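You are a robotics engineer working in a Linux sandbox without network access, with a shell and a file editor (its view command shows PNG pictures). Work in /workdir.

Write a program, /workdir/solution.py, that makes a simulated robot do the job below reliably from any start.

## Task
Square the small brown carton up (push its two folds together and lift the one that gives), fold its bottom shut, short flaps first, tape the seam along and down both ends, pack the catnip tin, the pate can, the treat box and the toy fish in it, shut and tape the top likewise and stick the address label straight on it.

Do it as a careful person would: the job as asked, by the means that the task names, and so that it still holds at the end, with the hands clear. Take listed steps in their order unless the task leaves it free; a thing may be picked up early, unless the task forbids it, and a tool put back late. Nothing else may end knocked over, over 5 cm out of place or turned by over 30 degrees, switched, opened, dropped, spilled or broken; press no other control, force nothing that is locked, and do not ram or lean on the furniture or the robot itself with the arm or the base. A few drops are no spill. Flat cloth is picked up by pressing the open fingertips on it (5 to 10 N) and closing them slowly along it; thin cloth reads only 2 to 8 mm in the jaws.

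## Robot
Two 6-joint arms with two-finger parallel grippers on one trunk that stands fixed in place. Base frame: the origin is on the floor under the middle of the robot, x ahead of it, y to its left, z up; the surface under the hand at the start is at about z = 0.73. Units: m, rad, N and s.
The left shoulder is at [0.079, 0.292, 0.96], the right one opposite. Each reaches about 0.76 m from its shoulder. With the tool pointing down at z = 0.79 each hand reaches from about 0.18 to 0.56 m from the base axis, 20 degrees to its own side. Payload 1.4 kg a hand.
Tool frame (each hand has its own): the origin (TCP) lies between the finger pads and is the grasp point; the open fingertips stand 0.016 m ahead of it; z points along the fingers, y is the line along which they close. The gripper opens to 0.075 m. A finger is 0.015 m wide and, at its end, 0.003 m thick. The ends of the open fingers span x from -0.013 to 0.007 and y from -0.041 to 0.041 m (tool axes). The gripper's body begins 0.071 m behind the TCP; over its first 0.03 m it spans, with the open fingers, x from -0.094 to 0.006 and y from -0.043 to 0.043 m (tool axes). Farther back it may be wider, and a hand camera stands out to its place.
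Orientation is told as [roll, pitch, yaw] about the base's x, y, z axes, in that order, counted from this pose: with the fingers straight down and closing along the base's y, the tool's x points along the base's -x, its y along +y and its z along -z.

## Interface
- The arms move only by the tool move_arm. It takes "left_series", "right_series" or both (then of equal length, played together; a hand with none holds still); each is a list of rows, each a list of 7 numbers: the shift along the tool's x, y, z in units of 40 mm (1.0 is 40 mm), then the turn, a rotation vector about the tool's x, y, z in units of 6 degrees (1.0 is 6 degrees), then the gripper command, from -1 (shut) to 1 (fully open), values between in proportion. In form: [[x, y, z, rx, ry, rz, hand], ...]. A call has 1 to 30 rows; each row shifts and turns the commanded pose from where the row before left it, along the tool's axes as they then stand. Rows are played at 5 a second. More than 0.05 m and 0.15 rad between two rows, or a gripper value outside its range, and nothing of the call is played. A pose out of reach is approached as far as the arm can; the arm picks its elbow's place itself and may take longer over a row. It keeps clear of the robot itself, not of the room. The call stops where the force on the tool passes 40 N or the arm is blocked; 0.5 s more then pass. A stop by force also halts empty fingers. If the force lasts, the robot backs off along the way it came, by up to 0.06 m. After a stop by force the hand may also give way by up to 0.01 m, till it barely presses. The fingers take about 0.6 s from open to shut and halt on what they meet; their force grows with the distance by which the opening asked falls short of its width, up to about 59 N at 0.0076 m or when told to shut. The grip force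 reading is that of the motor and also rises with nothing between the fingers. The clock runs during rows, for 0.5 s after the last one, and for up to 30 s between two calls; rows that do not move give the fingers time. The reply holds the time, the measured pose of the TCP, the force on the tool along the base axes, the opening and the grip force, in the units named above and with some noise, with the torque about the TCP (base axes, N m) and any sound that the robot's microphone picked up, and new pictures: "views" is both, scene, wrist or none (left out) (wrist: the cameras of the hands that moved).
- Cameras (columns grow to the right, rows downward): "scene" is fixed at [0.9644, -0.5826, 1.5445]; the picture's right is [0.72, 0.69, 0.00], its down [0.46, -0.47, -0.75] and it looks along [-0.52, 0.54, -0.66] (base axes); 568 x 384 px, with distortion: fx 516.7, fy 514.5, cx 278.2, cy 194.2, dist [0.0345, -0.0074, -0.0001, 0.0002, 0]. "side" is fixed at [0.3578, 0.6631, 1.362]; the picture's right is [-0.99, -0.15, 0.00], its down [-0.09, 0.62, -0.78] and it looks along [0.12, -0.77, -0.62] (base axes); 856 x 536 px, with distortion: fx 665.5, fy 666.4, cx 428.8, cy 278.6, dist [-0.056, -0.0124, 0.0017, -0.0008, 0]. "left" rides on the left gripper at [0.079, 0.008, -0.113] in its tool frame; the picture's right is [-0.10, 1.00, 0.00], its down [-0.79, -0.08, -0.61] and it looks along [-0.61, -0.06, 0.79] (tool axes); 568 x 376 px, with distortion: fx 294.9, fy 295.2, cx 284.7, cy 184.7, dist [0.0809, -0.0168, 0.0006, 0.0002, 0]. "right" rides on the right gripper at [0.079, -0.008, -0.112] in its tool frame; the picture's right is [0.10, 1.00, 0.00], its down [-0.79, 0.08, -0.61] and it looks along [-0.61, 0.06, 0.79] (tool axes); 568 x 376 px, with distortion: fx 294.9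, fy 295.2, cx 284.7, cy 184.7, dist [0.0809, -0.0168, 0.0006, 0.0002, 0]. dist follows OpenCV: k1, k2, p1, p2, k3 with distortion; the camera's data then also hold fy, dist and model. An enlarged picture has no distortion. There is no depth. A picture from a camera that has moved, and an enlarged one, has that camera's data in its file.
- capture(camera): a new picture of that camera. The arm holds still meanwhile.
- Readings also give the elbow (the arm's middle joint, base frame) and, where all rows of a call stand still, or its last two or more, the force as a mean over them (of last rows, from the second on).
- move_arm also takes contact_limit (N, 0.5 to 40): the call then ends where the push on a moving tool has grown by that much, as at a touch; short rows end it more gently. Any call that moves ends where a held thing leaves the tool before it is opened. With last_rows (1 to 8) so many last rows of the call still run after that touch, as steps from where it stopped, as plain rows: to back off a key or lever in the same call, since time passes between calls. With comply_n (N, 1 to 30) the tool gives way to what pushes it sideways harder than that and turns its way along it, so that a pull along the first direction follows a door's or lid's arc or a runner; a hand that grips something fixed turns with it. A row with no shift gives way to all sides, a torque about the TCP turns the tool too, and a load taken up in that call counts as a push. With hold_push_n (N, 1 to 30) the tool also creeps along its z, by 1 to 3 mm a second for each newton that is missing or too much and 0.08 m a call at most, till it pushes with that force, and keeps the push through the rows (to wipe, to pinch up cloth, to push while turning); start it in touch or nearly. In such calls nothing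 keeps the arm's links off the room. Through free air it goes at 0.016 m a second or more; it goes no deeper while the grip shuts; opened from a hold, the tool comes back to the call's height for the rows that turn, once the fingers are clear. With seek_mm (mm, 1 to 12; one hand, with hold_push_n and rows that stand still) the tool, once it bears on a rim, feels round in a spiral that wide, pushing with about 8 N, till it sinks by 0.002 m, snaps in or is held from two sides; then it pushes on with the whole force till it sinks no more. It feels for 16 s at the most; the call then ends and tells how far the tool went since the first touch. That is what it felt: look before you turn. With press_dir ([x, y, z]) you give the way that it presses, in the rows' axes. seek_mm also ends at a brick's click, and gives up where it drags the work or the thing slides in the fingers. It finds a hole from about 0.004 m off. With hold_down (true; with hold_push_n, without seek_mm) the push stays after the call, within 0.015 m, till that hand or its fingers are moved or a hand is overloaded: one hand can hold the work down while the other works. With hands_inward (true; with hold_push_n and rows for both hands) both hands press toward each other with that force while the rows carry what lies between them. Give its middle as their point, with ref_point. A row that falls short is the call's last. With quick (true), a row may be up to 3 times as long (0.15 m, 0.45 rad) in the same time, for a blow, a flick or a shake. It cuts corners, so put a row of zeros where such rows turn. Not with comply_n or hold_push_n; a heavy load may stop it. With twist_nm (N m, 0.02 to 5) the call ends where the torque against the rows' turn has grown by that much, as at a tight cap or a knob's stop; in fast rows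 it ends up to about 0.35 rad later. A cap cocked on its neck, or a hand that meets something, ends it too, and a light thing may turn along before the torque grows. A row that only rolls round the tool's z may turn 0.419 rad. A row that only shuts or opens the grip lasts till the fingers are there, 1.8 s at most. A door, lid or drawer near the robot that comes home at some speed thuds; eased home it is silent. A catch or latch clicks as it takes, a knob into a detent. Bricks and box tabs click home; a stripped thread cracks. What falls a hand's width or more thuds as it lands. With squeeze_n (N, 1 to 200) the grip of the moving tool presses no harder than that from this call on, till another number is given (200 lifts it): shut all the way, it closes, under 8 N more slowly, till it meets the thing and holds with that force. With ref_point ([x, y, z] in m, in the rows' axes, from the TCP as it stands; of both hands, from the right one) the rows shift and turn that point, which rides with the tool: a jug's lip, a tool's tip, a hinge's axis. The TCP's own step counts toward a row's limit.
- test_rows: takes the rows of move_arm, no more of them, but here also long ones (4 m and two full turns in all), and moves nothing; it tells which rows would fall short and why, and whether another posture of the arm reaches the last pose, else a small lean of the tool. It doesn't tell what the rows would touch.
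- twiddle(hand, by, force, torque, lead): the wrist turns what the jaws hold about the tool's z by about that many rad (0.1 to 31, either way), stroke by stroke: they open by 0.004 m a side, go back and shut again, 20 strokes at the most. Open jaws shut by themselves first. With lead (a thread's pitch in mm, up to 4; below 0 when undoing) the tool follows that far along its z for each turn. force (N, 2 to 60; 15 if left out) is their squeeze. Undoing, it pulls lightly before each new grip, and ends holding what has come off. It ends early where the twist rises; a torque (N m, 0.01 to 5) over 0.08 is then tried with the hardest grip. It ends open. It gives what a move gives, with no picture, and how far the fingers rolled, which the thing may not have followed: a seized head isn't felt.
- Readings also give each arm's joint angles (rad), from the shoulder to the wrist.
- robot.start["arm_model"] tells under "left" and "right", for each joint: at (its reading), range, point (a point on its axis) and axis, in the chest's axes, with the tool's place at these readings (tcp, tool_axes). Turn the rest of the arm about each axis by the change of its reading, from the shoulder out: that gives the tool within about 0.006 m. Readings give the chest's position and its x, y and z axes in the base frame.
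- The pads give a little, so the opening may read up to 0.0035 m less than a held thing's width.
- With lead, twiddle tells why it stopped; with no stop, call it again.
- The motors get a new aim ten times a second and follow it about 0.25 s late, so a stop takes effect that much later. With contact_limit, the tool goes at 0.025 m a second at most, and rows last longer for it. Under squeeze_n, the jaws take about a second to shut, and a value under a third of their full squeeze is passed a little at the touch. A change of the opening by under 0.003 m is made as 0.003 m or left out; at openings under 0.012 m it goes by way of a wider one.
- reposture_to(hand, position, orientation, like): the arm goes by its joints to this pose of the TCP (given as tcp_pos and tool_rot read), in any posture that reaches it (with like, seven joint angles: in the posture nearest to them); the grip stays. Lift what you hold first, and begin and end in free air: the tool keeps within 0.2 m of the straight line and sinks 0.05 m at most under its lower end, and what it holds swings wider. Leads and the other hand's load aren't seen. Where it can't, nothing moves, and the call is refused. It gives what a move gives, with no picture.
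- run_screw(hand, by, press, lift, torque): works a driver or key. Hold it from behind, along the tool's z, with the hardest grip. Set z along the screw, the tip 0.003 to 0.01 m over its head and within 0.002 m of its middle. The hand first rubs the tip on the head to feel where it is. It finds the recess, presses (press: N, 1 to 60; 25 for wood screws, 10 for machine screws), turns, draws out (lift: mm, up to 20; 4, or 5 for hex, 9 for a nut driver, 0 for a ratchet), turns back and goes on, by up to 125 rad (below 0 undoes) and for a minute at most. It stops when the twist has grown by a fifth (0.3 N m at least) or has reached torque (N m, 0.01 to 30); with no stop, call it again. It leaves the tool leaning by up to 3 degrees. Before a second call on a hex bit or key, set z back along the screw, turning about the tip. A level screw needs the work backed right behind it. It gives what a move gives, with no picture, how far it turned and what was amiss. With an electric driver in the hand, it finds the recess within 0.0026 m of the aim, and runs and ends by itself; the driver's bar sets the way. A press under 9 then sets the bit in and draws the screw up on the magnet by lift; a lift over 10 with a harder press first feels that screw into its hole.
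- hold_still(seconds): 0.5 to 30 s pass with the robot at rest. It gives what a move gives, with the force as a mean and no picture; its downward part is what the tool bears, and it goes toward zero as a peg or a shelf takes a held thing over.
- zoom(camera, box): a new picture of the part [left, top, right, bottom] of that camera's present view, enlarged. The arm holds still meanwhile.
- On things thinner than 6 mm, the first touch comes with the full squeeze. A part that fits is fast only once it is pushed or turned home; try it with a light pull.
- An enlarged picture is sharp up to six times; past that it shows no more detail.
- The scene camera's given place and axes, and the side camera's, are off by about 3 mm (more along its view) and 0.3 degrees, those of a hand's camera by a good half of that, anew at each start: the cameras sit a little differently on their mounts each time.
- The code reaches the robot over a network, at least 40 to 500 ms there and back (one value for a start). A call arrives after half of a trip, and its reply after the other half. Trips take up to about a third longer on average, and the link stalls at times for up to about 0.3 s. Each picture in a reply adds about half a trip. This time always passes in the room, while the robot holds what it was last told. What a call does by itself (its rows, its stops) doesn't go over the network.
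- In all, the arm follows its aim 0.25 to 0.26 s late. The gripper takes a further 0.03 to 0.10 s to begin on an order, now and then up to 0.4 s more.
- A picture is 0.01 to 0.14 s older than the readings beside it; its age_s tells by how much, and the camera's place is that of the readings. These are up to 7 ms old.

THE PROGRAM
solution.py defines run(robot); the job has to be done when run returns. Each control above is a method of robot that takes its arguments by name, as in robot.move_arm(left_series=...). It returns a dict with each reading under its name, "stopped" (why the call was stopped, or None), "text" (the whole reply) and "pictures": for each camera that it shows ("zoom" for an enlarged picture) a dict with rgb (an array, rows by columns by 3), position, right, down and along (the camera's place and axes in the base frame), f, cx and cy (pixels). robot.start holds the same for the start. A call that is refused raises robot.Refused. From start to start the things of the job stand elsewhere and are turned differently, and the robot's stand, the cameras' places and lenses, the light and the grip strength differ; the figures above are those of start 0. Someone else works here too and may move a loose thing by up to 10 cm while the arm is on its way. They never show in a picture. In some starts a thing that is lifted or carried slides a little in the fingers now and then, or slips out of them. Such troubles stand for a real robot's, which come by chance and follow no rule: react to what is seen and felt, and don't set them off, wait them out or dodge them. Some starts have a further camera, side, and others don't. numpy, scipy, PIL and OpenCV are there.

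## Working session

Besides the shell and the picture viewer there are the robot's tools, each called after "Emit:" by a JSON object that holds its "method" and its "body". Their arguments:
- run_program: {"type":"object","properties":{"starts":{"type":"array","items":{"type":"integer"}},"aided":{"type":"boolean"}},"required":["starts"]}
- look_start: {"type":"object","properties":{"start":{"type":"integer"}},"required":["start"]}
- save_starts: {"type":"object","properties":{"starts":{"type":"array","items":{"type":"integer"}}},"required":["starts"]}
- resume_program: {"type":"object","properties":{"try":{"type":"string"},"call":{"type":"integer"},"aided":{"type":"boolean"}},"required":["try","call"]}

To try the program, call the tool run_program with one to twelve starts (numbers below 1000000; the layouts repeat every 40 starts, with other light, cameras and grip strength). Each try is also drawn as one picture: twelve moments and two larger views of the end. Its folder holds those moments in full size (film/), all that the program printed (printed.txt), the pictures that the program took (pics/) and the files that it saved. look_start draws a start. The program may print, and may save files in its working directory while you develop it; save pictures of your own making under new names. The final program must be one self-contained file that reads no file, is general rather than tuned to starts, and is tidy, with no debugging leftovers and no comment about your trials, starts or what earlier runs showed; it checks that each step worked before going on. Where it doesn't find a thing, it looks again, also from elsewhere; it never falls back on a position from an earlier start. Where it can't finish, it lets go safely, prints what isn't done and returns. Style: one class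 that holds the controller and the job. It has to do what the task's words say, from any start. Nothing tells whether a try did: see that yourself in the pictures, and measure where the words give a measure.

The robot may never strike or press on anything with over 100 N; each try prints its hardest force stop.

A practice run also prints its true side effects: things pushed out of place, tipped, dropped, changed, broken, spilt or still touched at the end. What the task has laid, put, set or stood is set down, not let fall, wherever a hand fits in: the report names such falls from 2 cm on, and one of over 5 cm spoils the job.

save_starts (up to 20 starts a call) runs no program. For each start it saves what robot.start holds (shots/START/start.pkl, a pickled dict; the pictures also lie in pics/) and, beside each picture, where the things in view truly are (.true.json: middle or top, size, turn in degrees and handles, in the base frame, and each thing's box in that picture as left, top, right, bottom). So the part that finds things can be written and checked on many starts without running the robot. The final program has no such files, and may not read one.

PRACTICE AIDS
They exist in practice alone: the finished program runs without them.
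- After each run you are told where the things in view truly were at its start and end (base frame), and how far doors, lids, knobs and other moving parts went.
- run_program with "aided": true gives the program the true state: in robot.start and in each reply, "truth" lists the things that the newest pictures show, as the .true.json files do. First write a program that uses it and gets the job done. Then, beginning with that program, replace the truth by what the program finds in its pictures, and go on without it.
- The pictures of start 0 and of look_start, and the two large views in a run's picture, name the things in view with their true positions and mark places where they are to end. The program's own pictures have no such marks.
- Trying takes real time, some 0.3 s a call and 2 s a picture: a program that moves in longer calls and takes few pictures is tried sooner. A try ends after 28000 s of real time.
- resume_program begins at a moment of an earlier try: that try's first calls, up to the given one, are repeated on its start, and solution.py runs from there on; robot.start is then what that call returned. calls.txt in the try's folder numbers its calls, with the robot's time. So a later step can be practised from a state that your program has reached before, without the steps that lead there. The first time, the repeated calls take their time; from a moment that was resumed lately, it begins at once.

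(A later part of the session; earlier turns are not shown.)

```bash
cd /workdir; cat src/00_head.py src/10_geometry.py src/15_bodies.py
```

```text
"""Erect, tape, pack, close and label a small carton with two soft arms.

All places are in a frame fixed to the grid of the cutting mat; it is square to the base frame and
within a few millimetres of it. The grid also calibrates the arms and the cameras.
"""
import contextlib
import itertools
import re

import cv2
import numpy as np
from scipy.optimize import least_squares, nnls
from scipy.spatial.distance import cdist
from scipy.spatial.transform import Rotation

LEFT, RIGHT = HANDS = ("left", "right")
SIGN = {LEFT: 1.0, RIGHT: -1.0}
OTHER = {LEFT: RIGHT, RIGHT: LEFT}
X, Y, Z = np.eye(3)
DOWN = np.diag([-1.0, 1.0, -1.0])

# Arm. The joints are azimuth, shoulder, elbow, wrist pitch, wrist yaw and roll.
UPPER_ARM, FOREARM, FOREARM_BEND, WRIST = 0.264, 0.25224, 0.24017, 0.074
WRIST_TO_TCP = np.array([0.0439, 0.0, 0.1663])
JOINT_LOW = np.array([-2.5, -1.53, 0.38, -1.53, -1.53, -2.05])
JOINT_HIGH = np.array([2.5, 2.05, 3.05, 1.53, 1.53, 2.05])
JOINT_REACH = np.array([0.5, 0.5, 0.4, 0.27, 0.2, 0.12])
MIRROR = {LEFT: np.ones(6), RIGHT: np.array([-1.0, 1, 1, 1, -1, -1])}
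PARKED = np.array([0.32, -0.21, 1.32, 1.33, -0.89, -1.84])  # out of the way, with the camera on the work
EASY_MARGIN, EASY_GAP = 0.2, 0.02
STIFFNESS = np.array([80.0, 80.0, 80.0, 10.0, 10.0, 10.0])
FRICTION = np.array([0.0058, 0.005, 0.0025, 0.0095, 0.012, 0.011])  # rad of lag with no load
FRICTION_PER_NM = np.array([0.002, 0.0019, 0.0023, 0.006, 0.005, 0.005])
SAG = np.array([0.0, -0.0006, 0.0, -0.003, -0.0045, 0.0])
BACKLASH = np.array([0.0031, 0.0015, 0.0012, 0.0013, 0.0008, 0.0012])
FLEX = np.array([0.0007, 0.0007, 0.0006, 0.008, 0.01, 0.01])
TWIST_LIMIT = 0.15  # the readings follow the arm's base error only up to this change of a joint
TIP, FULL_OPENING = 0.016, 0.075
LINK_RADIUS, LINK_BERTH = 0.042, 0.03
FINGER_BALLS = 0.001 * np.array([
    (-1, 1, 12, 4), (-3, 1, 1, 7), (-2, 4, -18, 8), (-13, 4, -20, 8), (-5, 9, -42, 11), (-26, 8, -47, 11),
    (-7, 19, -66, 14), (-45, 19, -67, 13), (-82, 18, -69, 11)])
BODY_BALLS = 0.001 * np.array([
    (-3, 43, -79, 13), (-3, -43, -79, 13), (-85, 43, -79, 13), (-85, -43, -79, 13), (-8, 0, -83, 15),
    (-80, 0, -92, 19), (-44, 35, -81, 13), (-44, -35, -81, 13),
    (-44, 0, -105, 33), (-44, 0, -138, 32), (-44, 0, -170, 33), (25, 5, -118, 9), (58, 7, -123, 9), (92, 9, -130, 18)])
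HAND_BALLS, LINK_BALLS = 2 * len(FINGER_BALLS) + len(BODY_BALLS), 13
SURVEY = np.array([  # postures of the left arm for looking over the bench; the right arm mirrors them
    (-0.5, 0.7, 1.0, 1.4, 0.3, -0.4), (-0.3, 0.9, 0.6, 1.3, -0.5, -0.4), (-0.1, 0.0, 2.3, 0.3, -0.5, 0.5),
    (-0.2, -0.1, 2.4, 0.2, -0.2, 0.3), (-0.1, 0.5, 1.8, 0.1, -0.7, -0.8), (-0.1, 0.7, 1.4, 1.3, -1.1, -1.6),
    (0.3, 0.7, 1.5, 1.3, -1.0, -1.3), (0.2, 0.7, 1.3, 1.4, -0.4, -1.4), (-0.5, 0.9, 0.9, 1.4, 0.5, 1.5),
    (-0.4, 0.8, 0.9, 1.3, 0.2, 1.8), (-0.7, 0.2, 2.2, 0.6, 0.8, 1.6), (-0.7, 0.0, 2.5, 0.0, 0.5, 1.8)])
LOOKING_RANGE = (-1.0, -0.5, 0.6, 0.2, -1.2, -1.85), (1.0, 1.0, 2.6, 1.35, 1.2, 1.85)

# Bench.
MAT, GRID = 0.732, 0.05
WORK_CENTRE = np.array([0.45, 0.0, 0.85])

# Carton.
CARTON = "carton"
LENGTH, WIDTH, BOARD, FLAP, SLOT = 0.21, 0.15, 0.0035, 0.076, 0.002
LONG_HINGE, SHORT_HINGE = 0.0507, 0.047
FLAT, HALF_OPEN, SQUARE = 0.035, 0.55, np.pi / 2
LONG, SHORT = 0, 1
UPRIGHT, UPTURNED, ON_LONG_WALL, ON_SHORT_WALL = STANCES = range(4)
SPRING_BACK, SETTING = 0.59, 6  # a crease keeps this part of the angle at which it is held for so many seconds
FLAP_SQUEEZE = 25
FOLD_OPENING = {LEFT: 0.0, RIGHT: 0.0093}
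FOLD_FORCE = (0.21, 0.35, 0.52, 0.79, 1.05, 1.31, 1.57, 1.83), (18, 15, 12, 9, 7, 6, 5, 4)  # by the walls' angle
# Where the arms like to have the carton for each step: a spot, and headings of its length.
SQUARING_PLACE = (0.44, 0.03), (-1.57, -1.37, -1.77, -2.0)
CREASING_PLACE = (0.4, 0.0), (1.57, 1.37, 1.77)
TAPING_PLACE = (0.4, 0.05), (0.4, 0.55, 0.28)
PACKING_PLACE = (0.41, -0.02), (-0.9, -0.75, -1.05, -0.55)

# Goods, each in a frame at the middle of its foot with x along its length.
TIN, CAN, BOX, FISH = "catnip tin", "pate can", "treat box", "toy fish"
SIZE = {TIN: (0.048, 0.048, 0.036), CAN: (0.053, 0.053, 0.03), BOX: (0.075, 0.045, 0.032), FISH: (0.074, 0.034, 0.022)}
# Their places along and across the carton leave the short flaps room to be creased. Then come the way that each
# slides up to its neighbour, and the tool's tilt.
STOWAGE = {FISH: (0.053, -0.031, 0, 0.3), BOX: (-0.016, -0.031, 0.013, 0.15),
           TIN: (-0.025, 0.032, 0.003, 0.15), CAN: (0.028, 0.032, -0.011, 0.15)}
PACKING_LEAN, SPREADING = 0.22, (-0.25, -0.55, -0.85, -1.1)
ROUND = TIN, CAN
SOFT_SQUEEZE, HOVER = 10, 0.06

# Tape gun, in a frame at the middle of its handle with x toward the roller and z along the roll's axis.
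GUN = "tape gun"
ROLL, ROLLER, ROLLER_RADIUS = np.array([0.13, 0.027, 0]), np.array([0.238, -0.033, 0]), 0.012
GUN_BALANCE, GUN_HEIGHT = np.array([0.108, 0.015, 0]), 0.029
GUN_BALLS = 0.001 * np.array([(-45, 0, 0, 17), (-15, 0, 0, 17), (110, 7, 0, 34), (150, 7, 0, 34), (110, 47, 0, 34),
                              (150, 47, 0, 34), (195, -5, 0, 28), (232, -25, 14, 20), (232, -25, -14, 20)])

# The seam's frame lies on the middle of the closed end. The roller's way is counted from there.
SEAM = np.array([[1, 0, 0, 0], [0, 1, 0, 0], [0, 0, 1, LONG_HINGE + BOARD / 2], [0, 0, 0, 1]])
SEAM_END = LENGTH / 2 + BOARD
HANDOVER, CORNER, TAPE_RUN = -0.05, SEAM_END + ROLLER_RADIUS * SQUARE / 2, 0.18
ROUND_CORNER = np.array([-0.02, -0.012, 0.008, 0.02, 0.035, 0.05])  # stations, and the forces on the roller there
ROLLER_PRESS, ROLLER_DRIVE = (5, 2, 0.3, 2, 5, 5), (0.5, 0.5, 1.5, 1.5, 0.8, 0.5)

LABEL, FEEDER, CARD = "address label", "label feeder", "instruction card"
WEIGHT = {TIN: 0.3, CAN: 0.8, BOX: 0.4, FISH: 0.1, GUN: 4.0, LABEL: 0.0}
LABEL_ASIDE, LABEL_DRAW, LABEL_HOLDS = 0.03, 0.045, ((0.043, 0), (0.015, 0), (-0.012, 0))
HELD_BALLS = {GUN: GUN_BALLS, LABEL: np.array([(x, y, -0.01 - x / 3, 0.02) for x in (0, 0.04) for y in (-0.02, 0.02)])}
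GRIPPED = {GUN: 0.022, LABEL: 0.0, **{name: size[1] for name, size in SIZE.items()}}
PARTS = {  # boxes that cover a thing: middle and half size
    **{name: [((0, 0, size[2] / 2), np.divide(size, 2))] for name, size in SIZE.items()},
    GUN: [((0.005, 0, 0), (0.065, 0.011, 0.015)), (ROLL, (0.053, 0.053, 0.029)), ((0.218, -0.015, 0), (0.033, 0.03, 0.029))],
    LABEL: [((0, 0, 0), (0.057, 0.038, 0.001))],
    FEEDER: [((0, 0, 0.037), (0.059, 0.06, 0.037))],
    CARD: [((0.015 + 0.03 * step, 0, 0.03 + 0.06 * step), (0.015, 0.21, 0.03)) for step in range(5)]}
ON_FEEDER = np.array([[1, 0, 0, -0.025], [0, 1, 0, 0], [0, 0, 1, 0.075], [0, 0, 0, 1]])

# Pictures. Colours are ranges of hue and saturation and a least value, once the mat has been given its usual tint.
DIRECTIONS, MAT_TINT = 12, np.array([0.72, 1.0, 0.885])
GLIMPSED, RECOGNISED, CERTAIN = 0.38, 0.46, 0.61
COLOURS = {"board": ((15, 70), (0.15, 0.9), 0), "tape": ((18, 45), (0.52, 1), 0),
           "red": ((-15, 15), (0.4, 1), 0), "orange": ((12, 30), (0.5, 1), 0),
           "cyan": ((173, 200), (0.4, 1), 0), "purple": ((205, 340), (0.1, 1), 0),
           "green": ((55, 142), (0.12, 1), 0), "steel": ((0, 360), (0, 0.2), 60),
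           "white": ((0, 360), (0, 0.2), 130), "slate": ((0, 360), (0, 0.22), 0)}


def require(condition, complaint):
    if not condition:
        raise RuntimeError(complaint)


# ---------------------------------------------------------------- geometry

def vec(*values):
    return np.array(values, float)


def unit(v):
    return np.asarray(v, float) / np.linalg.norm(v)


def heading(angle):
    return vec(np.cos(angle), np.sin(angle), 0)


def wrap(angle, period=2 * np.pi):
    return (angle + period / 2) % period - period / 2


def rot(v):
    return cv2.Rodrigues(np.asarray(v, float))[0]


def rotvec(R):
    return Rotation.from_matrix(R).as_rotvec()


def pose(p=(0, 0, 0), R=np.eye(3)):
    T = np.eye(4)
    T[:3, :3], T[:3, 3] = R, p
    return T


def level(x, y, z, yaw):
    return pose((x, y, z), rot(yaw * Z))


def yaw_of(T):
    return np.arctan2(T[1, 0], T[0, 0])


def inverse(T):
    return pose(-T[:3, :3].T @ T[:3, 3], T[:3, :3].T)


def apply(T, points):
    return np.asarray(points, float) @ T[:3, :3].T + T[:3, 3]


def shifted(T, by):
    return pose(T[:3, 3] + by, T[:3, :3])


def blend(A, B, t):
    turn = rotvec(A[:3, :3].T @ B[:3, :3])
    return pose(A[:3, 3] + t * (B - A)[:3, 3], A[:3, :3] @ rot(t * turn))


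def apart(A, B):
    """Distance and angle between two poses."""
    cosine = (np.trace(A[:3, :3].T @ B[:3, :3]) - 1) / 2
    return np.linalg.norm((A - B)[:3, 3]), np.arccos(np.clip(cosine, -1, 1))


def tool(tip, along, closing):
    """Tool pose with the fingertips at `tip`, the fingers `along` and the jaws `closing`."""
    z = unit(along)
    x = unit(np.cross(closing, z))
    return pose(tip - TIP * z, np.stack([x, np.cross(z, x), z], 1))


def pad_on(hand, point, across, tilt, lean, opening):
    """Tool pose with the end of the outer finger's pad on `point`, for two hands that face each other.

    `across` runs from the right hand to the left. The fingers `tilt` toward the other hand and `lean` ahead.
    """
    along = -SIGN[hand] * across * np.sin(tilt) - rot(-lean * across) @ Z * np.cos(tilt)
    return tool(point, along, across) @ pose((0.002, -SIGN[hand] * opening / 2, 0))


def grasp_on(name, yaw, tilt=0.0, lean=0.0):
    """Tool pose in the frame of one of the goods. The camera is toward `yaw`; `tilt` raises it."""
    R = rot(yaw * Z) @ rot(lean * X) @ rot(-tilt * Y) @ rot(np.pi * X)
    return pose((0.005 * (name == FISH), 0, max(SIZE[name][2] - 0.014, 0.011)), R) @ pose((0.002, 0, -0.008))


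def grasp_yaws(name):
    return np.arange(0, 2 * np.pi, np.pi / 9 if name in ROUND else np.pi)


def hovering(T, height=HOVER):
    return [T, shifted(T, height * Z)]


def stowed(name):
    """The poses of one of the goods and of the tool that sets it down, in the upright carton's frame."""
    along, across, _, tilt = STOWAGE[name]
    place = pose((along, across, BOARD / 2 - SHORT_HINGE))
    grasp = grasp_on(name, np.pi * (along < 0), tilt, PACKING_LEAN * np.sign(along * across))
    return place, shifted(place @ grasp, PACKING_LEAN * GRIPPED[name] / 3 * Z)


def fold_pose(K, first, hand, shear, skew):
    """Tool pose with a fingertip's edge on a fold of the lying carton, as its walls go from `first` to `shear`.

    The left fold stays on the mat and slides toward the right one, which rises.
    """
    along, inward = K[:3, 0], rot(skew * Z) @ K[:3, 0] * SIGN[hand]
    slid = 0.6 * WIDTH * (np.cos(first) - max(np.cos(shear), 0)) - (LENGTH + WIDTH * np.cos(first)) / 2
    point, tilt = np.r_[K[:2, 3], MAT + BOARD] + slid * along, max(0.55, (shear - 1.05) * (hand == LEFT))
    if hand == RIGHT:
        point += (LENGTH + WIDTH * np.cos(shear)) * along + (WIDTH * np.sin(shear) - 0.0007) * Z
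    T = tool(point, inward * np.sin(tilt) - Z * np.cos(tilt), -SIGN[hand] * inward) @ pose(0.002 * X)
    return shifted(T, -(0.003 + FOLD_OPENING[hand] / 2) * (inward * np.cos(tilt) + Z * np.sin(tilt)))


def gun_grasp(flipped, tilt=0.0):
    """Tool pose in the gun's frame; flipped, the camera is toward the roller. The fingers `tilt` toward the roller."""
    return pose((0.05 if flipped else 0.026 + 0.045 * tilt, 0, -0.009), rot(-tilt * Y) @ DOWN @ rot(flipped * np.pi * Z))


def gun_at(run, tilt=None):
    """The gun's pose in the seam's frame once its roller has `run` so far past the middle, and the normal there.

    The handle tilts ahead toward the far end, so that the blade keeps off the tape.
    """
    turn = np.sign(run) * np.clip((abs(run) - SEAM_END) / ROLLER_RADIUS, 0, SQUARE)
    normal = vec(np.sin(turn), 0, np.cos(turn))
    touch = vec(np.clip(run, -SEAM_END, SEAM_END), 0, min(0, SEAM_END + ROLLER_RADIUS * SQUARE - abs(run)))
    R = rot((tilt or np.interp(run, (0, 0.1), (0.1, 0.88))) * Y) @ np.stack([-Z, -X, Y], 1)
    return pose(touch + ROLLER_RADIUS * normal - R @ ROLLER, R), normal


def label_grasp(skew, pitch, flip):
    """Tool pose in the label's frame that pinches its free end, or a corner there if the fingers are skewed."""
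    tip = vec(-0.015, -0.026 * np.clip(skew / 0.6, -1, 1), 0)
    return pose(-0.028 * X, rot(pitch * Y)) @ tool(tip, heading(skew), flip * Z) @ pose(0.002 * X)


def press_pose(along, across, bearing, tilt):
    """Tool pose in the seam's frame with both fingertips on the carton's top."""
    return level(along, across, 0, bearing) @ tool(0 * Z, X * np.sin(tilt) - Z * np.cos(tilt), Y)


def dabs(place, spots, tilt, bearing, roll):
    """Tool poses that press the fingertips on one spot of the label after the other."""
    return [shifted(place @ press_pose(*spot, bearing, tilt) @ level(0, 0, 0, roll), up * Z)
            for spot in spots for up in (0.018, -0.008, 0.018)]


# ---------------------------------------------------------------- kinematics

def chain(hand, q):
    """Tool pose, and a point on each joint's axis with that axis."""
    out, across = heading(q[0]), heading(q[0] + np.pi / 2)

    def link(angle):
        return out * np.sin(angle) + Z * np.cos(angle)

    base = vec(0.06, 0.3 * SIGN[hand], 0.96)
    shoulder = base + 0.02 * out
    elbow = shoulder + UPPER_ARM * link(q[1])
    wrist = elbow + FOREARM * link(q[1] + q[2] - FOREARM_BEND)
    ahead, hinge = link(q[1:4].sum()), link(q[1:4].sum() - np.pi / 2)
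    centre = wrist + WRIST * ahead
    z = ahead * np.cos(q[4]) + across * np.sin(q[4])
    side = across * np.cos(q[4]) - ahead * np.sin(q[4])
    c, s = np.cos(q[5]), np.sin(q[5])
    R = np.stack([side * s - hinge * c, side * c + hinge * s, z], 1)
    return (pose(centre + R @ WRIST_TO_TCP, R),
            np.array([base, shoulder, elbow, wrist, centre, centre]),
            np.array([Z, across, across, across, hinge, z]))


def joints_for(hand, T):
    """Joint angles for a tool pose; they lie outside their ranges where it is out of reach."""
    R = T[:3, :3]
    centre = T[:3, 3] - R @ WRIST_TO_TCP - vec(0.06, 0.3 * SIGN[hand], 0.96)
    azimuth = np.arctan2(centre[1], centre[0])
    out, across = heading(azimuth), heading(azimuth + np.pi / 2)
    pitch = np.arctan2(R[:, 2] @ out, R[2, 2]) % (2 * np.pi)
    hinge = Z * np.sin(pitch) - out * np.cos(pitch)
    r, h = centre @ out - 0.02 - WRIST * np.sin(pitch), centre[2] - WRIST * np.cos(pitch)
    c = (r * r + h * h - UPPER_ARM ** 2 - FOREARM ** 2) / (2 * UPPER_ARM * FOREARM)
    bend = np.arccos(max(c, -1)) if c < 1 else -np.sqrt(2 * (c - 1))
    shoulder = np.arctan2(r, h) - np.arctan2(FOREARM * np.sin(bend), UPPER_ARM + FOREARM * np.cos(bend))
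    elbow = bend + FOREARM_BEND
    return vec(azimuth, shoulder, elbow, pitch - shoulder - elbow,
               np.arcsin(np.clip(R[:, 2] @ across, -1, 1)), np.arctan2(R[:, 1] @ hinge, -R[:, 0] @ hinge))


def joint_margins(q):
    """How far each joint is from its limits. Near full stretch the elbow counts by the reach that is left."""
    margins = np.minimum(q - JOINT_LOW, JOINT_HIGH - q)
    bend = q[2] - FOREARM_BEND
    margins[2] = min(margins[2], bend * abs(bend) - (JOINT_LOW[2] - FOREARM_BEND) ** 2)
    return margins


def joint_margin(q):
    return joint_margins(q).min()


def jacobian(hand, q, point=(0, 0, 0)):
    """Motion of a point of the tool, and the tool's turn, for each joint."""
    T, points, axes = chain(hand, q)
    return np.vstack([np.cross(axes, apply(T, point) - points).T, axes.T])


def own_weight(hand, q):
    """Torque of the arm's own weight on each joint."""
    _, p, axes = chain(hand, q)
    centres = np.array([p[0], (p[1] + p[2]) / 2, (p[2] + p[3]) / 2, (p[3] + p[4]) / 2 + 0.03 * axes[4],
                        p[4], p[4] + 0.08 * axes[5]])
    weights = 9.81 * np.triu(np.tile([0, 1.3, 0.95, 0.45, 0.4, 0.65], (6, 1)))
    moments = weights @ centres - weights.sum(1)[:, None] * p
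    return axes[:, 1] * moments[:, 0] - axes[:, 0] * moments[:, 1]


def base_error(hand, q, twist):
    """The shift and turn of the whole arm that its readings leave out in this posture."""
    speed = np.r_[twist[:3] + np.cross(twist[3:], chain(hand, q)[0][:3, 3] - WORK_CENTRE), twist[3:]]
    J = jacobian(hand, q)
    change = abs(J.T @ np.linalg.solve(J @ J.T + 1e-6 * np.eye(6), speed)).max()
    part = twist * TWIST_LIMIT / max(change, TWIST_LIMIT)
    return pose(WORK_CENTRE + part[:3], rot(part[3:])) @ pose(-WORK_CENTRE)


def link_errors(hand, q, errors):
    return errors[:6] + FLEX * (1 + errors[15]) * own_weight(hand, q)


def true_pose(hand, q, errors):
    """Tool pose at joint readings q. The errors are joint offsets, base twist, shift and extra flex."""
    return pose(errors[12:15]) @ base_error(hand, q, errors[6:12]) @ chain(hand, q + link_errors(hand, q, errors))[0]


def true_joints(hand, T, errors):
    """Joint readings at which the tool truly has this pose."""
    T = shifted(T, -errors[12:15])
    q = joints_for(hand, shifted(T, -errors[6:9])) - errors[:6]
    for _ in range(3):
        q = joints_for(hand, inverse(base_error(hand, q, errors[6:12])) @ T) - link_errors(hand, q, errors)
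    return q


def fit_arm(hand, sights, mount, grid_shift):
    """An arm's errors and its camera's mount, from joint readings with camera poses on the grid."""
    spread = np.r_[0.01, 0.015, 0.015, 0.07, 0.07, 0.07, [0.02] * 3, [0.012] * 3, 0.006, 0.006, 0.003, 0.3,
                   [0.0017] * 3, [0.003] * 3]
    usual = np.r_[np.zeros(12), grid_shift, np.zeros(7)]
    floor = np.diag([0.0025] * 3 + [0.0006] * 3) ** 2
    weights = [np.linalg.inv(np.linalg.cholesky(np.linalg.inv(information) + floor)) for _, _, information in sights]

    def mounted(x):
        return pose(x[16:19]) @ mount @ pose(R=rot(x[19:]))

    def misfit(x, rough):
        rows = []
        for (q, camera, _), weight in zip(sights, weights):
            T = true_pose(hand, q, x)
            model = T @ mounted(x)
            turn, slip = rotvec(camera[:3, :3] @ model[:3, :3].T), (camera - model)[:3, 3]
            if rough:
                unread = (T - chain(hand, q)[0])[:3, 3] - grid_shift
                rows.append(np.r_[turn / 0.005, unread[:2] / 0.012, slip[2] / 0.002])
            else:
                rows.append(weight @ np.r_[turn, wrap(slip[:2], GRID), slip[2]])
        return np.r_[np.ravel(rows), (x - usual) / spread]

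    x = usual
    for rough, loss in ((True, "soft_l1"), (False, "soft_l1"), (False, "cauchy")):
        x = least_squares(misfit, x, args=(rough,), loss=loss, f_scale=2, x_scale=spread, max_nfev=30).x
    return x[:16], mounted(x)


def read_pose(reply, hand):
    turn = Rotation.from_euler("xyz", reply[hand + "_tool_rot"]).as_matrix()
    return pose(reply[hand + "_tcp_pos"], turn @ DOWN)


# ---------------------------------------------------------------- bodies
# Arms and what they hold are balls (x, y, z, radius); other things are boxes (pose, half size).

def hand_balls(hand, opening):
    """Balls that cover a gripper and its camera, in the tool's frame, fingertips first."""
    finger = FINGER_BALLS + vec(0, opening / 2, 0, 0)
    return np.vstack([np.stack([finger, finger * vec(1, -1, 1, 1)], 1).reshape(-1, 4),
                      BODY_BALLS * vec(1, SIGN[hand], 1, 1)])


def placed(T, balls):
    return np.column_stack([apply(T, balls[:, :3]), balls[:, 3]])


def arm_balls(hand, q, carried):
    """Balls that cover an arm in posture q, with those that its tool carries first."""
    T, points, axes = chain(hand, q)
    steps = np.arange(6)[:, None] / 5
    links = np.vstack([points[4] + np.outer((0.045, 0.072), axes[4]), points[3] + steps * (points[2] - points[3]),
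                       points[2] + steps[1:] * (points[1] - points[2])])
    return np.vstack([placed(T, carried), np.column_stack([links, [0.034] * 2 + [LINK_RADIUS] * 11])])


def ball_gaps(balls, boxes):
    """The gaps from each of the stacked boxes to each ball."""
    frames, halves = boxes
    beyond = abs((balls[None, :, :3] - frames[:, None, :3, 3]) @ frames[:, :3, :3]) - halves[:, None]
    return np.linalg.norm(np.maximum(beyond, 0), axis=2) + np.minimum(beyond.max(2), 0) - balls[:, 3]


def stacked(boxes):
    return [np.array(part) for part in zip(*boxes)]


def box_corners(boxes):
    signs = np.array(list(itertools.product((-1, 1), repeat=3)))
    return np.array([apply(T, signs * half) for T, half in boxes])


def outline(length, width, height):
    """Points round a level rectangle, as balls of no size."""
    x, y = (np.linspace(-size / 2, size / 2, 2 + int(size / 0.025)) for size in (length, width))
    return np.array([(a, b, height, 0) for a in x for b in y if abs(a) == length / 2 or abs(b) == width / 2])


def gap_between(a, b):
    """The gap between two arms, less the berth that the robot itself keeps round their links."""
    radii = [balls[:, 3] + LINK_BERTH * (balls[:, 3] == LINK_RADIUS) for balls in (a, b)]
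    return np.min(cdist(a[:, :3], b[:, :3]) - radii[0][:, None] - radii[1])


def carton_panels(K, shear, flaps):
    """The four walls, then the flaps of the end that is worked on, then the other flaps; long and short in turn.

    K has x along the long walls and z toward the end that is worked on. A panel's y points out of the carton.
    """
    c, s = np.cos(shear), np.sin(shear)
    long = level(-WIDTH / 2 * c, -WIDTH / 2 * s - BOARD / 2, 0, np.pi), LENGTH / 2, LONG_HINGE
    short = level(LENGTH / 2 + BOARD / 2 * s, -BOARD / 2 * c, 0, np.pi + shear), WIDTH / 2, SHORT_HINGE
    sides = [(K @ half_turn @ T, half, hinge) for half_turn in (np.eye(4), np.diag([-1.0, -1, 1, 1]))
             for T, half, hinge in (long, short)]
    panels = [(T, vec(half, BOARD / 2, hinge)) for T, half, hinge in sides]
    for end, angles in zip((1, -1), flaps):
        panels += [(T @ pose(end * hinge * Z, rot(end * angle * X)) @ pose(end * FLAP / 2 * Z),
                    vec(half - SLOT, BOARD / 2, FLAP / 2)) for (T, half, hinge), angle in zip(sides, angles)]
    return panels
```

```bash
cd /workdir; cat src/50_control.py src/55_planning.py
```

```text
class Packer:
    """The controller of both arms and the job that they do."""

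    def __init__(self, robot):
        self.robot = robot
        self.reply = robot.start
        self.command = {h: read_pose(self.reply, h) for h in HANDS}
        self.goal = {h: joints_for(h, self.command[h]) for h in HANDS}
        self.opening = {h: FULL_OPENING for h in HANDS}
        self.drift = {h: np.zeros(6) for h in HANDS}  # the way each joint last moved, -1 to 1
        self.trim = {h: np.zeros(6) for h in HANDS}
        self.push = {}  # by hand: a force to exert, and its place in the tool's frame
        self.carried = {}  # by hand: a thing's name, and the tool's pose in that thing's frame
        self.errors = {h: np.zeros(16) for h in HANDS}
        self.mount = {h: inverse(self.command[h]) @ stated_pose(self.reply["pictures"][h]) for h in HANDS}
        self.tint, self.lens, self.pictures = dict.fromkeys(HANDS), {}, []
        self.things, self.mislaid = {}, []
        self.solids = {"table": [(pose((0.7, 0, MAT - 0.02)), vec(0.55, 1, 0.02))],
                       "stand": [(pose((0, 0, 0.83)), vec(0.15, 0.45, 0.035)), (pose((-0.04, 0, 1.2)), vec(0.03, 0.03, 0.35))]}
        self.front, self.side = 0.15, 0.6  # the mat's near and left edges
        self.shear, self.flaps = FLAT, np.zeros((2, 4))
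        self.carton_seen = self.taped = self.label_laid = self.label_pressed = False
        self.gun_home = self.gun_rest = self.label_hold = None

    # ------------------------------------------------------------ where the hands are

    def effort(self, hand, q):
        """Joint torques for what the hand carries and pushes."""
        forces = [self.push[hand]] if hand in self.push else []
        if hand in self.carried:
            name, grasp = self.carried[hand]
            forces.append((WEIGHT[name] * Z, apply(inverse(grasp), GUN_BALANCE * (name == GUN))))
        return sum((force @ jacobian(hand, q, point)[:3] for force, point in forces), np.zeros(6))

    def joints(self, hand):
        q = joints_for(hand, read_pose(self.reply, hand))
        return q - BACKLASH * self.drift[hand] - FLEX * self.effort(hand, q)

    def here(self, hand):
        """Where the tool truly is."""
        return true_pose(hand, self.joints(hand), self.errors[hand])

    def aim(self, hand):
        """Where the tool was last sent."""
        return true_pose(hand, self.goal[hand], self.errors[hand])

    def solve(self, hand, T):
        return true_joints(hand, T, self.errors[hand])

    # ------------------------------------------------------------ moving

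    def order(self, hand, q):
        """The pose to command so that the joints come to rest at q."""
        q = np.clip(q + max(JOINT_LOW[2] - q[2], 0) * vec(0, -0.5, 1, -0.5, 0, 0), JOINT_LOW, JOINT_HIGH)
        step = q - self.goal[hand]
        drift = np.clip(self.drift[hand] + step / 0.004, -1, 1)
        self.trim[hand] = self.trim[hand] * np.exp(-abs(step) / 0.3 - abs(drift - self.drift[hand]))
        self.goal[hand], self.drift[hand] = q, drift
        weight, effort = own_weight(hand, q), self.effort(hand, q)
        friction = FRICTION + FRICTION_PER_NM * abs(weight) + BACKLASH
        lead = SAG * weight + effort * (1 / STIFFNESS + FLEX) + 0.9 * friction * drift + self.trim[hand]
        return chain(hand, np.clip(q + lead, JOINT_LOW, JOINT_HIGH))[0]

    def send(self, tracks, again=3, **options):
        """Play joint tracks of equal length, one entry a row.

        A call also ends when something slides between the jaws. Unless it was dropped, the rest is then played.
        """
        require(min(joint_margin(q) for track in tracks.values() for q in track) > -0.3, "a pose is out of reach")
        self.carton_seen = False
        rows, entry_of_row = {h: [] for h in tracks}, []
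        for index, entries in enumerate(zip(*tracks.values())):
            orders = {h: self.order(h, q) for h, q in zip(tracks, entries)}
            parts = 1 + int(max(max(np.divide(apart(self.command[h], T), (0.048, 0.145))) for h, T in orders.items()))
            entry_of_row += [index] * parts
            for hand, T in orders.items():
                begin = self.command[hand]
                for part in range(1, parts + 1):
                    reached = blend(begin, T, part / parts)
                    step = inverse(self.command[hand]) @ reached
                    grip = -1 if hand in self.carried else np.clip(2 * self.opening[hand] / FULL_OPENING - 1, -1, 1)
                    rows[hand].append(np.r_[step[:3, 3] / 0.04, rotvec(step[:3, :3]) / np.radians(6), grip].tolist())
                    self.command[hand] = reached
        for first in range(0, len(entry_of_row), 30):
            self.reply = self.robot.move_arm(**{h + "_series": r[first:first + 30] for h, r in rows.items()}, **options)
            stop = self.reply["stopped"] or "out of reach" * ("out of reach" in self.reply["text"])
            if not stop:
                continue
            tracks = {h: tracks.get(h, [self.goal[h]] * (entry_of_row[-1] + 1)) for h in HANDS}
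            self.take_up(anchored="now the measured one" in stop)
            row = re.search(r"row (\d+)", stop)
            if "left the tool" not in stop or not again:
                raise RuntimeError(f"a move did not finish: {stop}")
            for hand in list(self.carried):
                self.reply = self.robot.hold_still(seconds=1)
                self.check_hold(hand)
            index = entry_of_row[min(first + int(row[1]), len(entry_of_row)) - 1] if row else -1
            return self.send({h: track[index:] for h, track in tracks.items()}, again - 1, **options)

    def take_up(self, anchored):
        """Go on from where a stopped call has left both hands."""
        for hand in HANDS:
            self.drift[hand], self.trim[hand] = np.zeros(6), np.zeros(6)
            self.command[hand], self.goal[hand] = read_pose(self.reply, hand), self.joints(hand)
            if not anchored:
                with contextlib.suppress(self.robot.Refused):
                    self.robot.reposture_to(hand=hand, position=self.reply[hand + "_tcp_pos"],
                                            orientation=self.reply[hand + "_tool_rot"])

    def move(self, speed=0.12, **paths):
        """Take each named hand in straight lines through a pose or a list of poses, in step."""
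        paths = {h: [self.aim(h)] + (p if isinstance(p, list) else [p]) for h, p in paths.items()}
        tracks = {h: [] for h in paths}
        for leg in range(len(next(iter(paths.values()))) - 1):
            length = max(max(np.multiply(apart(p[leg], p[leg + 1]), (1, 0.25))) for p in paths.values())
            count = max(1, int(np.ceil(length / (0.2 * speed) - 0.01)))
            for hand, p in paths.items():
                tracks[hand] += [self.solve(hand, blend(p[leg], p[leg + 1], (i + 1) / count)) for i in range(count)]
        self.send(tracks)

    def turn_joints(self, **ends):
        count = 2 + int(max(np.max(abs(q - self.goal[h])) for h, q in ends.items()) / 0.1)
        self.send({h: np.linspace(self.goal[h], q, count + 1)[1:] for h, q in ends.items()})

    def stay(self, *hands, rows=1, **options):
        """Give the hands time, and their present push and opening."""
        self.send({h: [self.goal[h]] * rows for h in hands}, **options)

    def settle(self, *hands, point=TIP * Z, within=0.0015, tries=4):
        """Work off what friction has left between a point of each tool and its aim.

        Joints go on in their last direction where that will do, as turning one back is less exact.
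        """
        scale = vec(1, 1, 1, 0.07, 0.07, 0.07)
        for _ in range(tries):
            late = []
            for hand in hands:
                here, aim, q = self.here(hand), self.aim(hand), self.joints(hand)
                error = scale * np.r_[apply(aim, point) - apply(here, point), rotvec(aim[:3, :3] @ here[:3, :3].T)]
                if np.linalg.norm(error) < within:
                    continue
                way = np.where(self.drift[hand] < 0, -1.0, 1.0)
                J = scale[:, None] * jacobian(hand, q, point) * way
                steps = nnls(np.vstack([np.c_[J, -J], np.diag([0.03] * 6 + [0.12] * 6)]), np.r_[error, np.zeros(12)])[0]
                onward, back = np.minimum(steps[:6], 0.04), np.minimum(steps[6:], 0.04)
                turned = back > 0.0025
                self.trim[hand] = np.where(turned, q - self.goal[hand] - way * back, self.trim[hand] + way * onward)
                self.drift[hand] = np.where(turned, -way, np.where(onward > 0.001, way, self.drift[hand]))
                late.append(hand)
            if not late:
                return
            self.stay(*late)

    def grip(self, squeeze=200, **openings):
        """Set the jaws of each named hand and give them time."""
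        self.opening.update(openings)
        self.stay(*openings, rows=2, squeeze_n=squeeze)

    def jaws(self, hand):
        return self.reply[hand + "_opening"]

    def lag(self, hand):
        """From where the fingertips are to where they were sent."""
        return apply(self.aim(hand), TIP * Z) - apply(self.here(hand), TIP * Z)

    # ------------------------------------------------------------ choosing poses and ways

    def posture(self, hand, T):
        """Joint angles for a pose, good enough for planning. Near full stretch they have to be exact."""
        errors = self.errors[hand]
        q = joints_for(hand, shifted(T, -errors[6:9] - errors[12:15])) - errors[:6]
        return self.solve(hand, T) if q[2] < 1.1 and joint_margin(q) > 0 else q

    def held_balls(self, hand):
        if hand not in self.carried:
            return np.zeros((0, 4))
        name, grasp = self.carried[hand]
        if name in HELD_BALLS:
            return placed(inverse(grasp), HELD_BALLS[name])
        middle, half = PARTS[name][0]
        return placed(inverse(grasp), outline(2 * half[0], 2 * half[1], middle[2] - half[2]))

    def balls(self, hand, q=None):
        errors = self.errors[hand]
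        opening = GRIPPED[self.carried[hand][0]] if hand in self.carried else self.opening[hand]
        carried = np.vstack([hand_balls(hand, opening), self.held_balls(hand)])
        balls = arm_balls(hand, (self.goal[hand] if q is None else q) + errors[:6], carried)
        return balls + np.r_[errors[6:9] + errors[12:15], 0]

    def boxes(self, *but, also=()):
        """Everything that is in the way, the table first."""
        return stacked([box for name, boxes in self.solids.items() if name not in but for box in boxes] + list(also))

    def ease(self, hand, poses, boxes, arms=(), least=-np.inf):
        """1 where the joints and the arm have all the room they need in these poses, under 0 where they have none.

        The fingertips and what they hold may touch the table. The reckoning is cut short once it is under `least`.
        """
        postures = [self.posture(hand, T) for T in poses]
        ease = min(1, min(map(joint_margin, postures)) / EASY_MARGIN)
        for q in postures:
            if ease <= least:
                break
            balls = self.balls(hand, q)
            gaps = ball_gaps(balls, boxes)
            gaps[0, :12] += np.repeat((1, 0.018, 0.008), 4)
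            gaps[0, HAND_BALLS:-LINK_BALLS] = 1
            ease = min(ease, min([gaps.min()] + [gap_between(balls, arm) for arm in arms]) / EASY_GAP)
        return ease

    @staticmethod
    def best(rate, *choices, enough=0.97):
        """The best rating and the picks that give it, one from each list; the first that are good `enough` will do."""
        top, chosen = -np.inf, None
        for picks in itertools.product(*choices):
            rating = rate(top + 0.02, *picks)
            if rating > top + 0.02:
                top, chosen = rating, picks
            if top >= enough:
                break
        return top, chosen

    def pick(self, hand, plan, *choices, but=(), also=(), enough=0.97):
        """The choices for which `plan` gives the easiest poses."""
        boxes = self.boxes(*but, also=also)
        ease, picks = self.best(lambda least, *p: self.ease(hand, plan(*p), boxes, least=least), *choices, enough=enough)
        self.note("pick", hand, round(ease, 2), picks)  #dev
        require(ease >= 0, f"the {hand} arm has no room for its next move")
        return picks

    def way_room(self, hand, stops, boxes, arm, least):
        """By how much an arm has more room than it needs on its way through these postures."""
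        legs = [np.linspace(a, b, 1 + int(abs(b - a) @ JOINT_REACH / 0.015), endpoint=False) for a, b in zip(stops, stops[1:])]
        way = np.vstack(legs + [stops[-1]])

        def gap(q):
            balls = self.balls(hand, q)
            return min(ball_gaps(balls, boxes).min(), gap_between(balls, arm))

        count = np.arange(len(way))
        needs = np.minimum(np.minimum(gap(way[0]) + 0.002 * count, gap(way[-1]) + 0.002 * count[::-1]) - 0.004, 0.025)
        room = np.inf
        for i in np.argsort(count % 4, kind="stable"):
            room = min(room, gap(way[i]) - needs[i])
            if room <= least:
                break
        return room

    def route(self, hand, end):
        """The shortest way of an arm to a posture round whatever is in the way: its spare room, and its stops."""
        begin, boxes, arm = self.goal[hand], self.boxes(), self.balls(OTHER[hand])
        lifts = [lift * vec(0, -1, 0, 0, 0, 0) for lift in (0, 0.15, 0.3, 0.5, 0.8)]
        detours = np.random.default_rng(0).normal(vec(0, -0.3, 0, 0, 0, 0), 0.4, (200, 6))
        ways = [[begin + a, end + b] for a in lifts for b in lifts] + [[(begin + end) / 2 + d] for d in detours[:100]]
        ways += [[begin + a / 2, end + b / 2] for a, b in zip(detours, detours[::-1])]
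        ways = [np.array([begin, *np.clip(way, JOINT_LOW, JOINT_HIGH), end]) for way in ways]
        most, chosen = -np.inf, None
        for stops in sorted(ways, key=lambda stops: np.linalg.norm(np.diff(stops, axis=0) * JOINT_REACH, axis=1).sum()):
            room = self.way_room(hand, stops, boxes, arm, most)
            if room > most:
                most, chosen = room, stops
            if most >= 0:
                break
        return most, chosen

    def travel(self, hand, end):
        room, stops = self.route(hand, end)
        if room < 0: self.note("travel", hand, "room", room)  #dev
        require(room > -0.02, f"the {hand} arm finds no free way")
        legs = [np.linspace(a, b, 2 + int(abs(b - a).max() / 0.1))[1:] for a, b in zip(stops, stops[1:])]
        self.send({hand: np.vstack(legs)})

    def reach(self, hand, T, within=0.004):
        self.travel(hand, self.solve(hand, T))
        self.settle(hand, within=within, tries=3)

    def park(self, *hands):
        """Take arms out of the way; one that is boxed in by the other goes second."""
        away = [hand for hand in hands if not np.allclose(self.goal[hand], PARKED * MIRROR[hand])]
        if len(away) == 2 and self.route(away[0], PARKED * MIRROR[away[0]])[0] < 0:
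            away.sort(key=lambda hand: -self.route(hand, PARKED * MIRROR[hand])[0])
        for hand in away:
            self.travel(hand, PARKED * MIRROR[hand])
```

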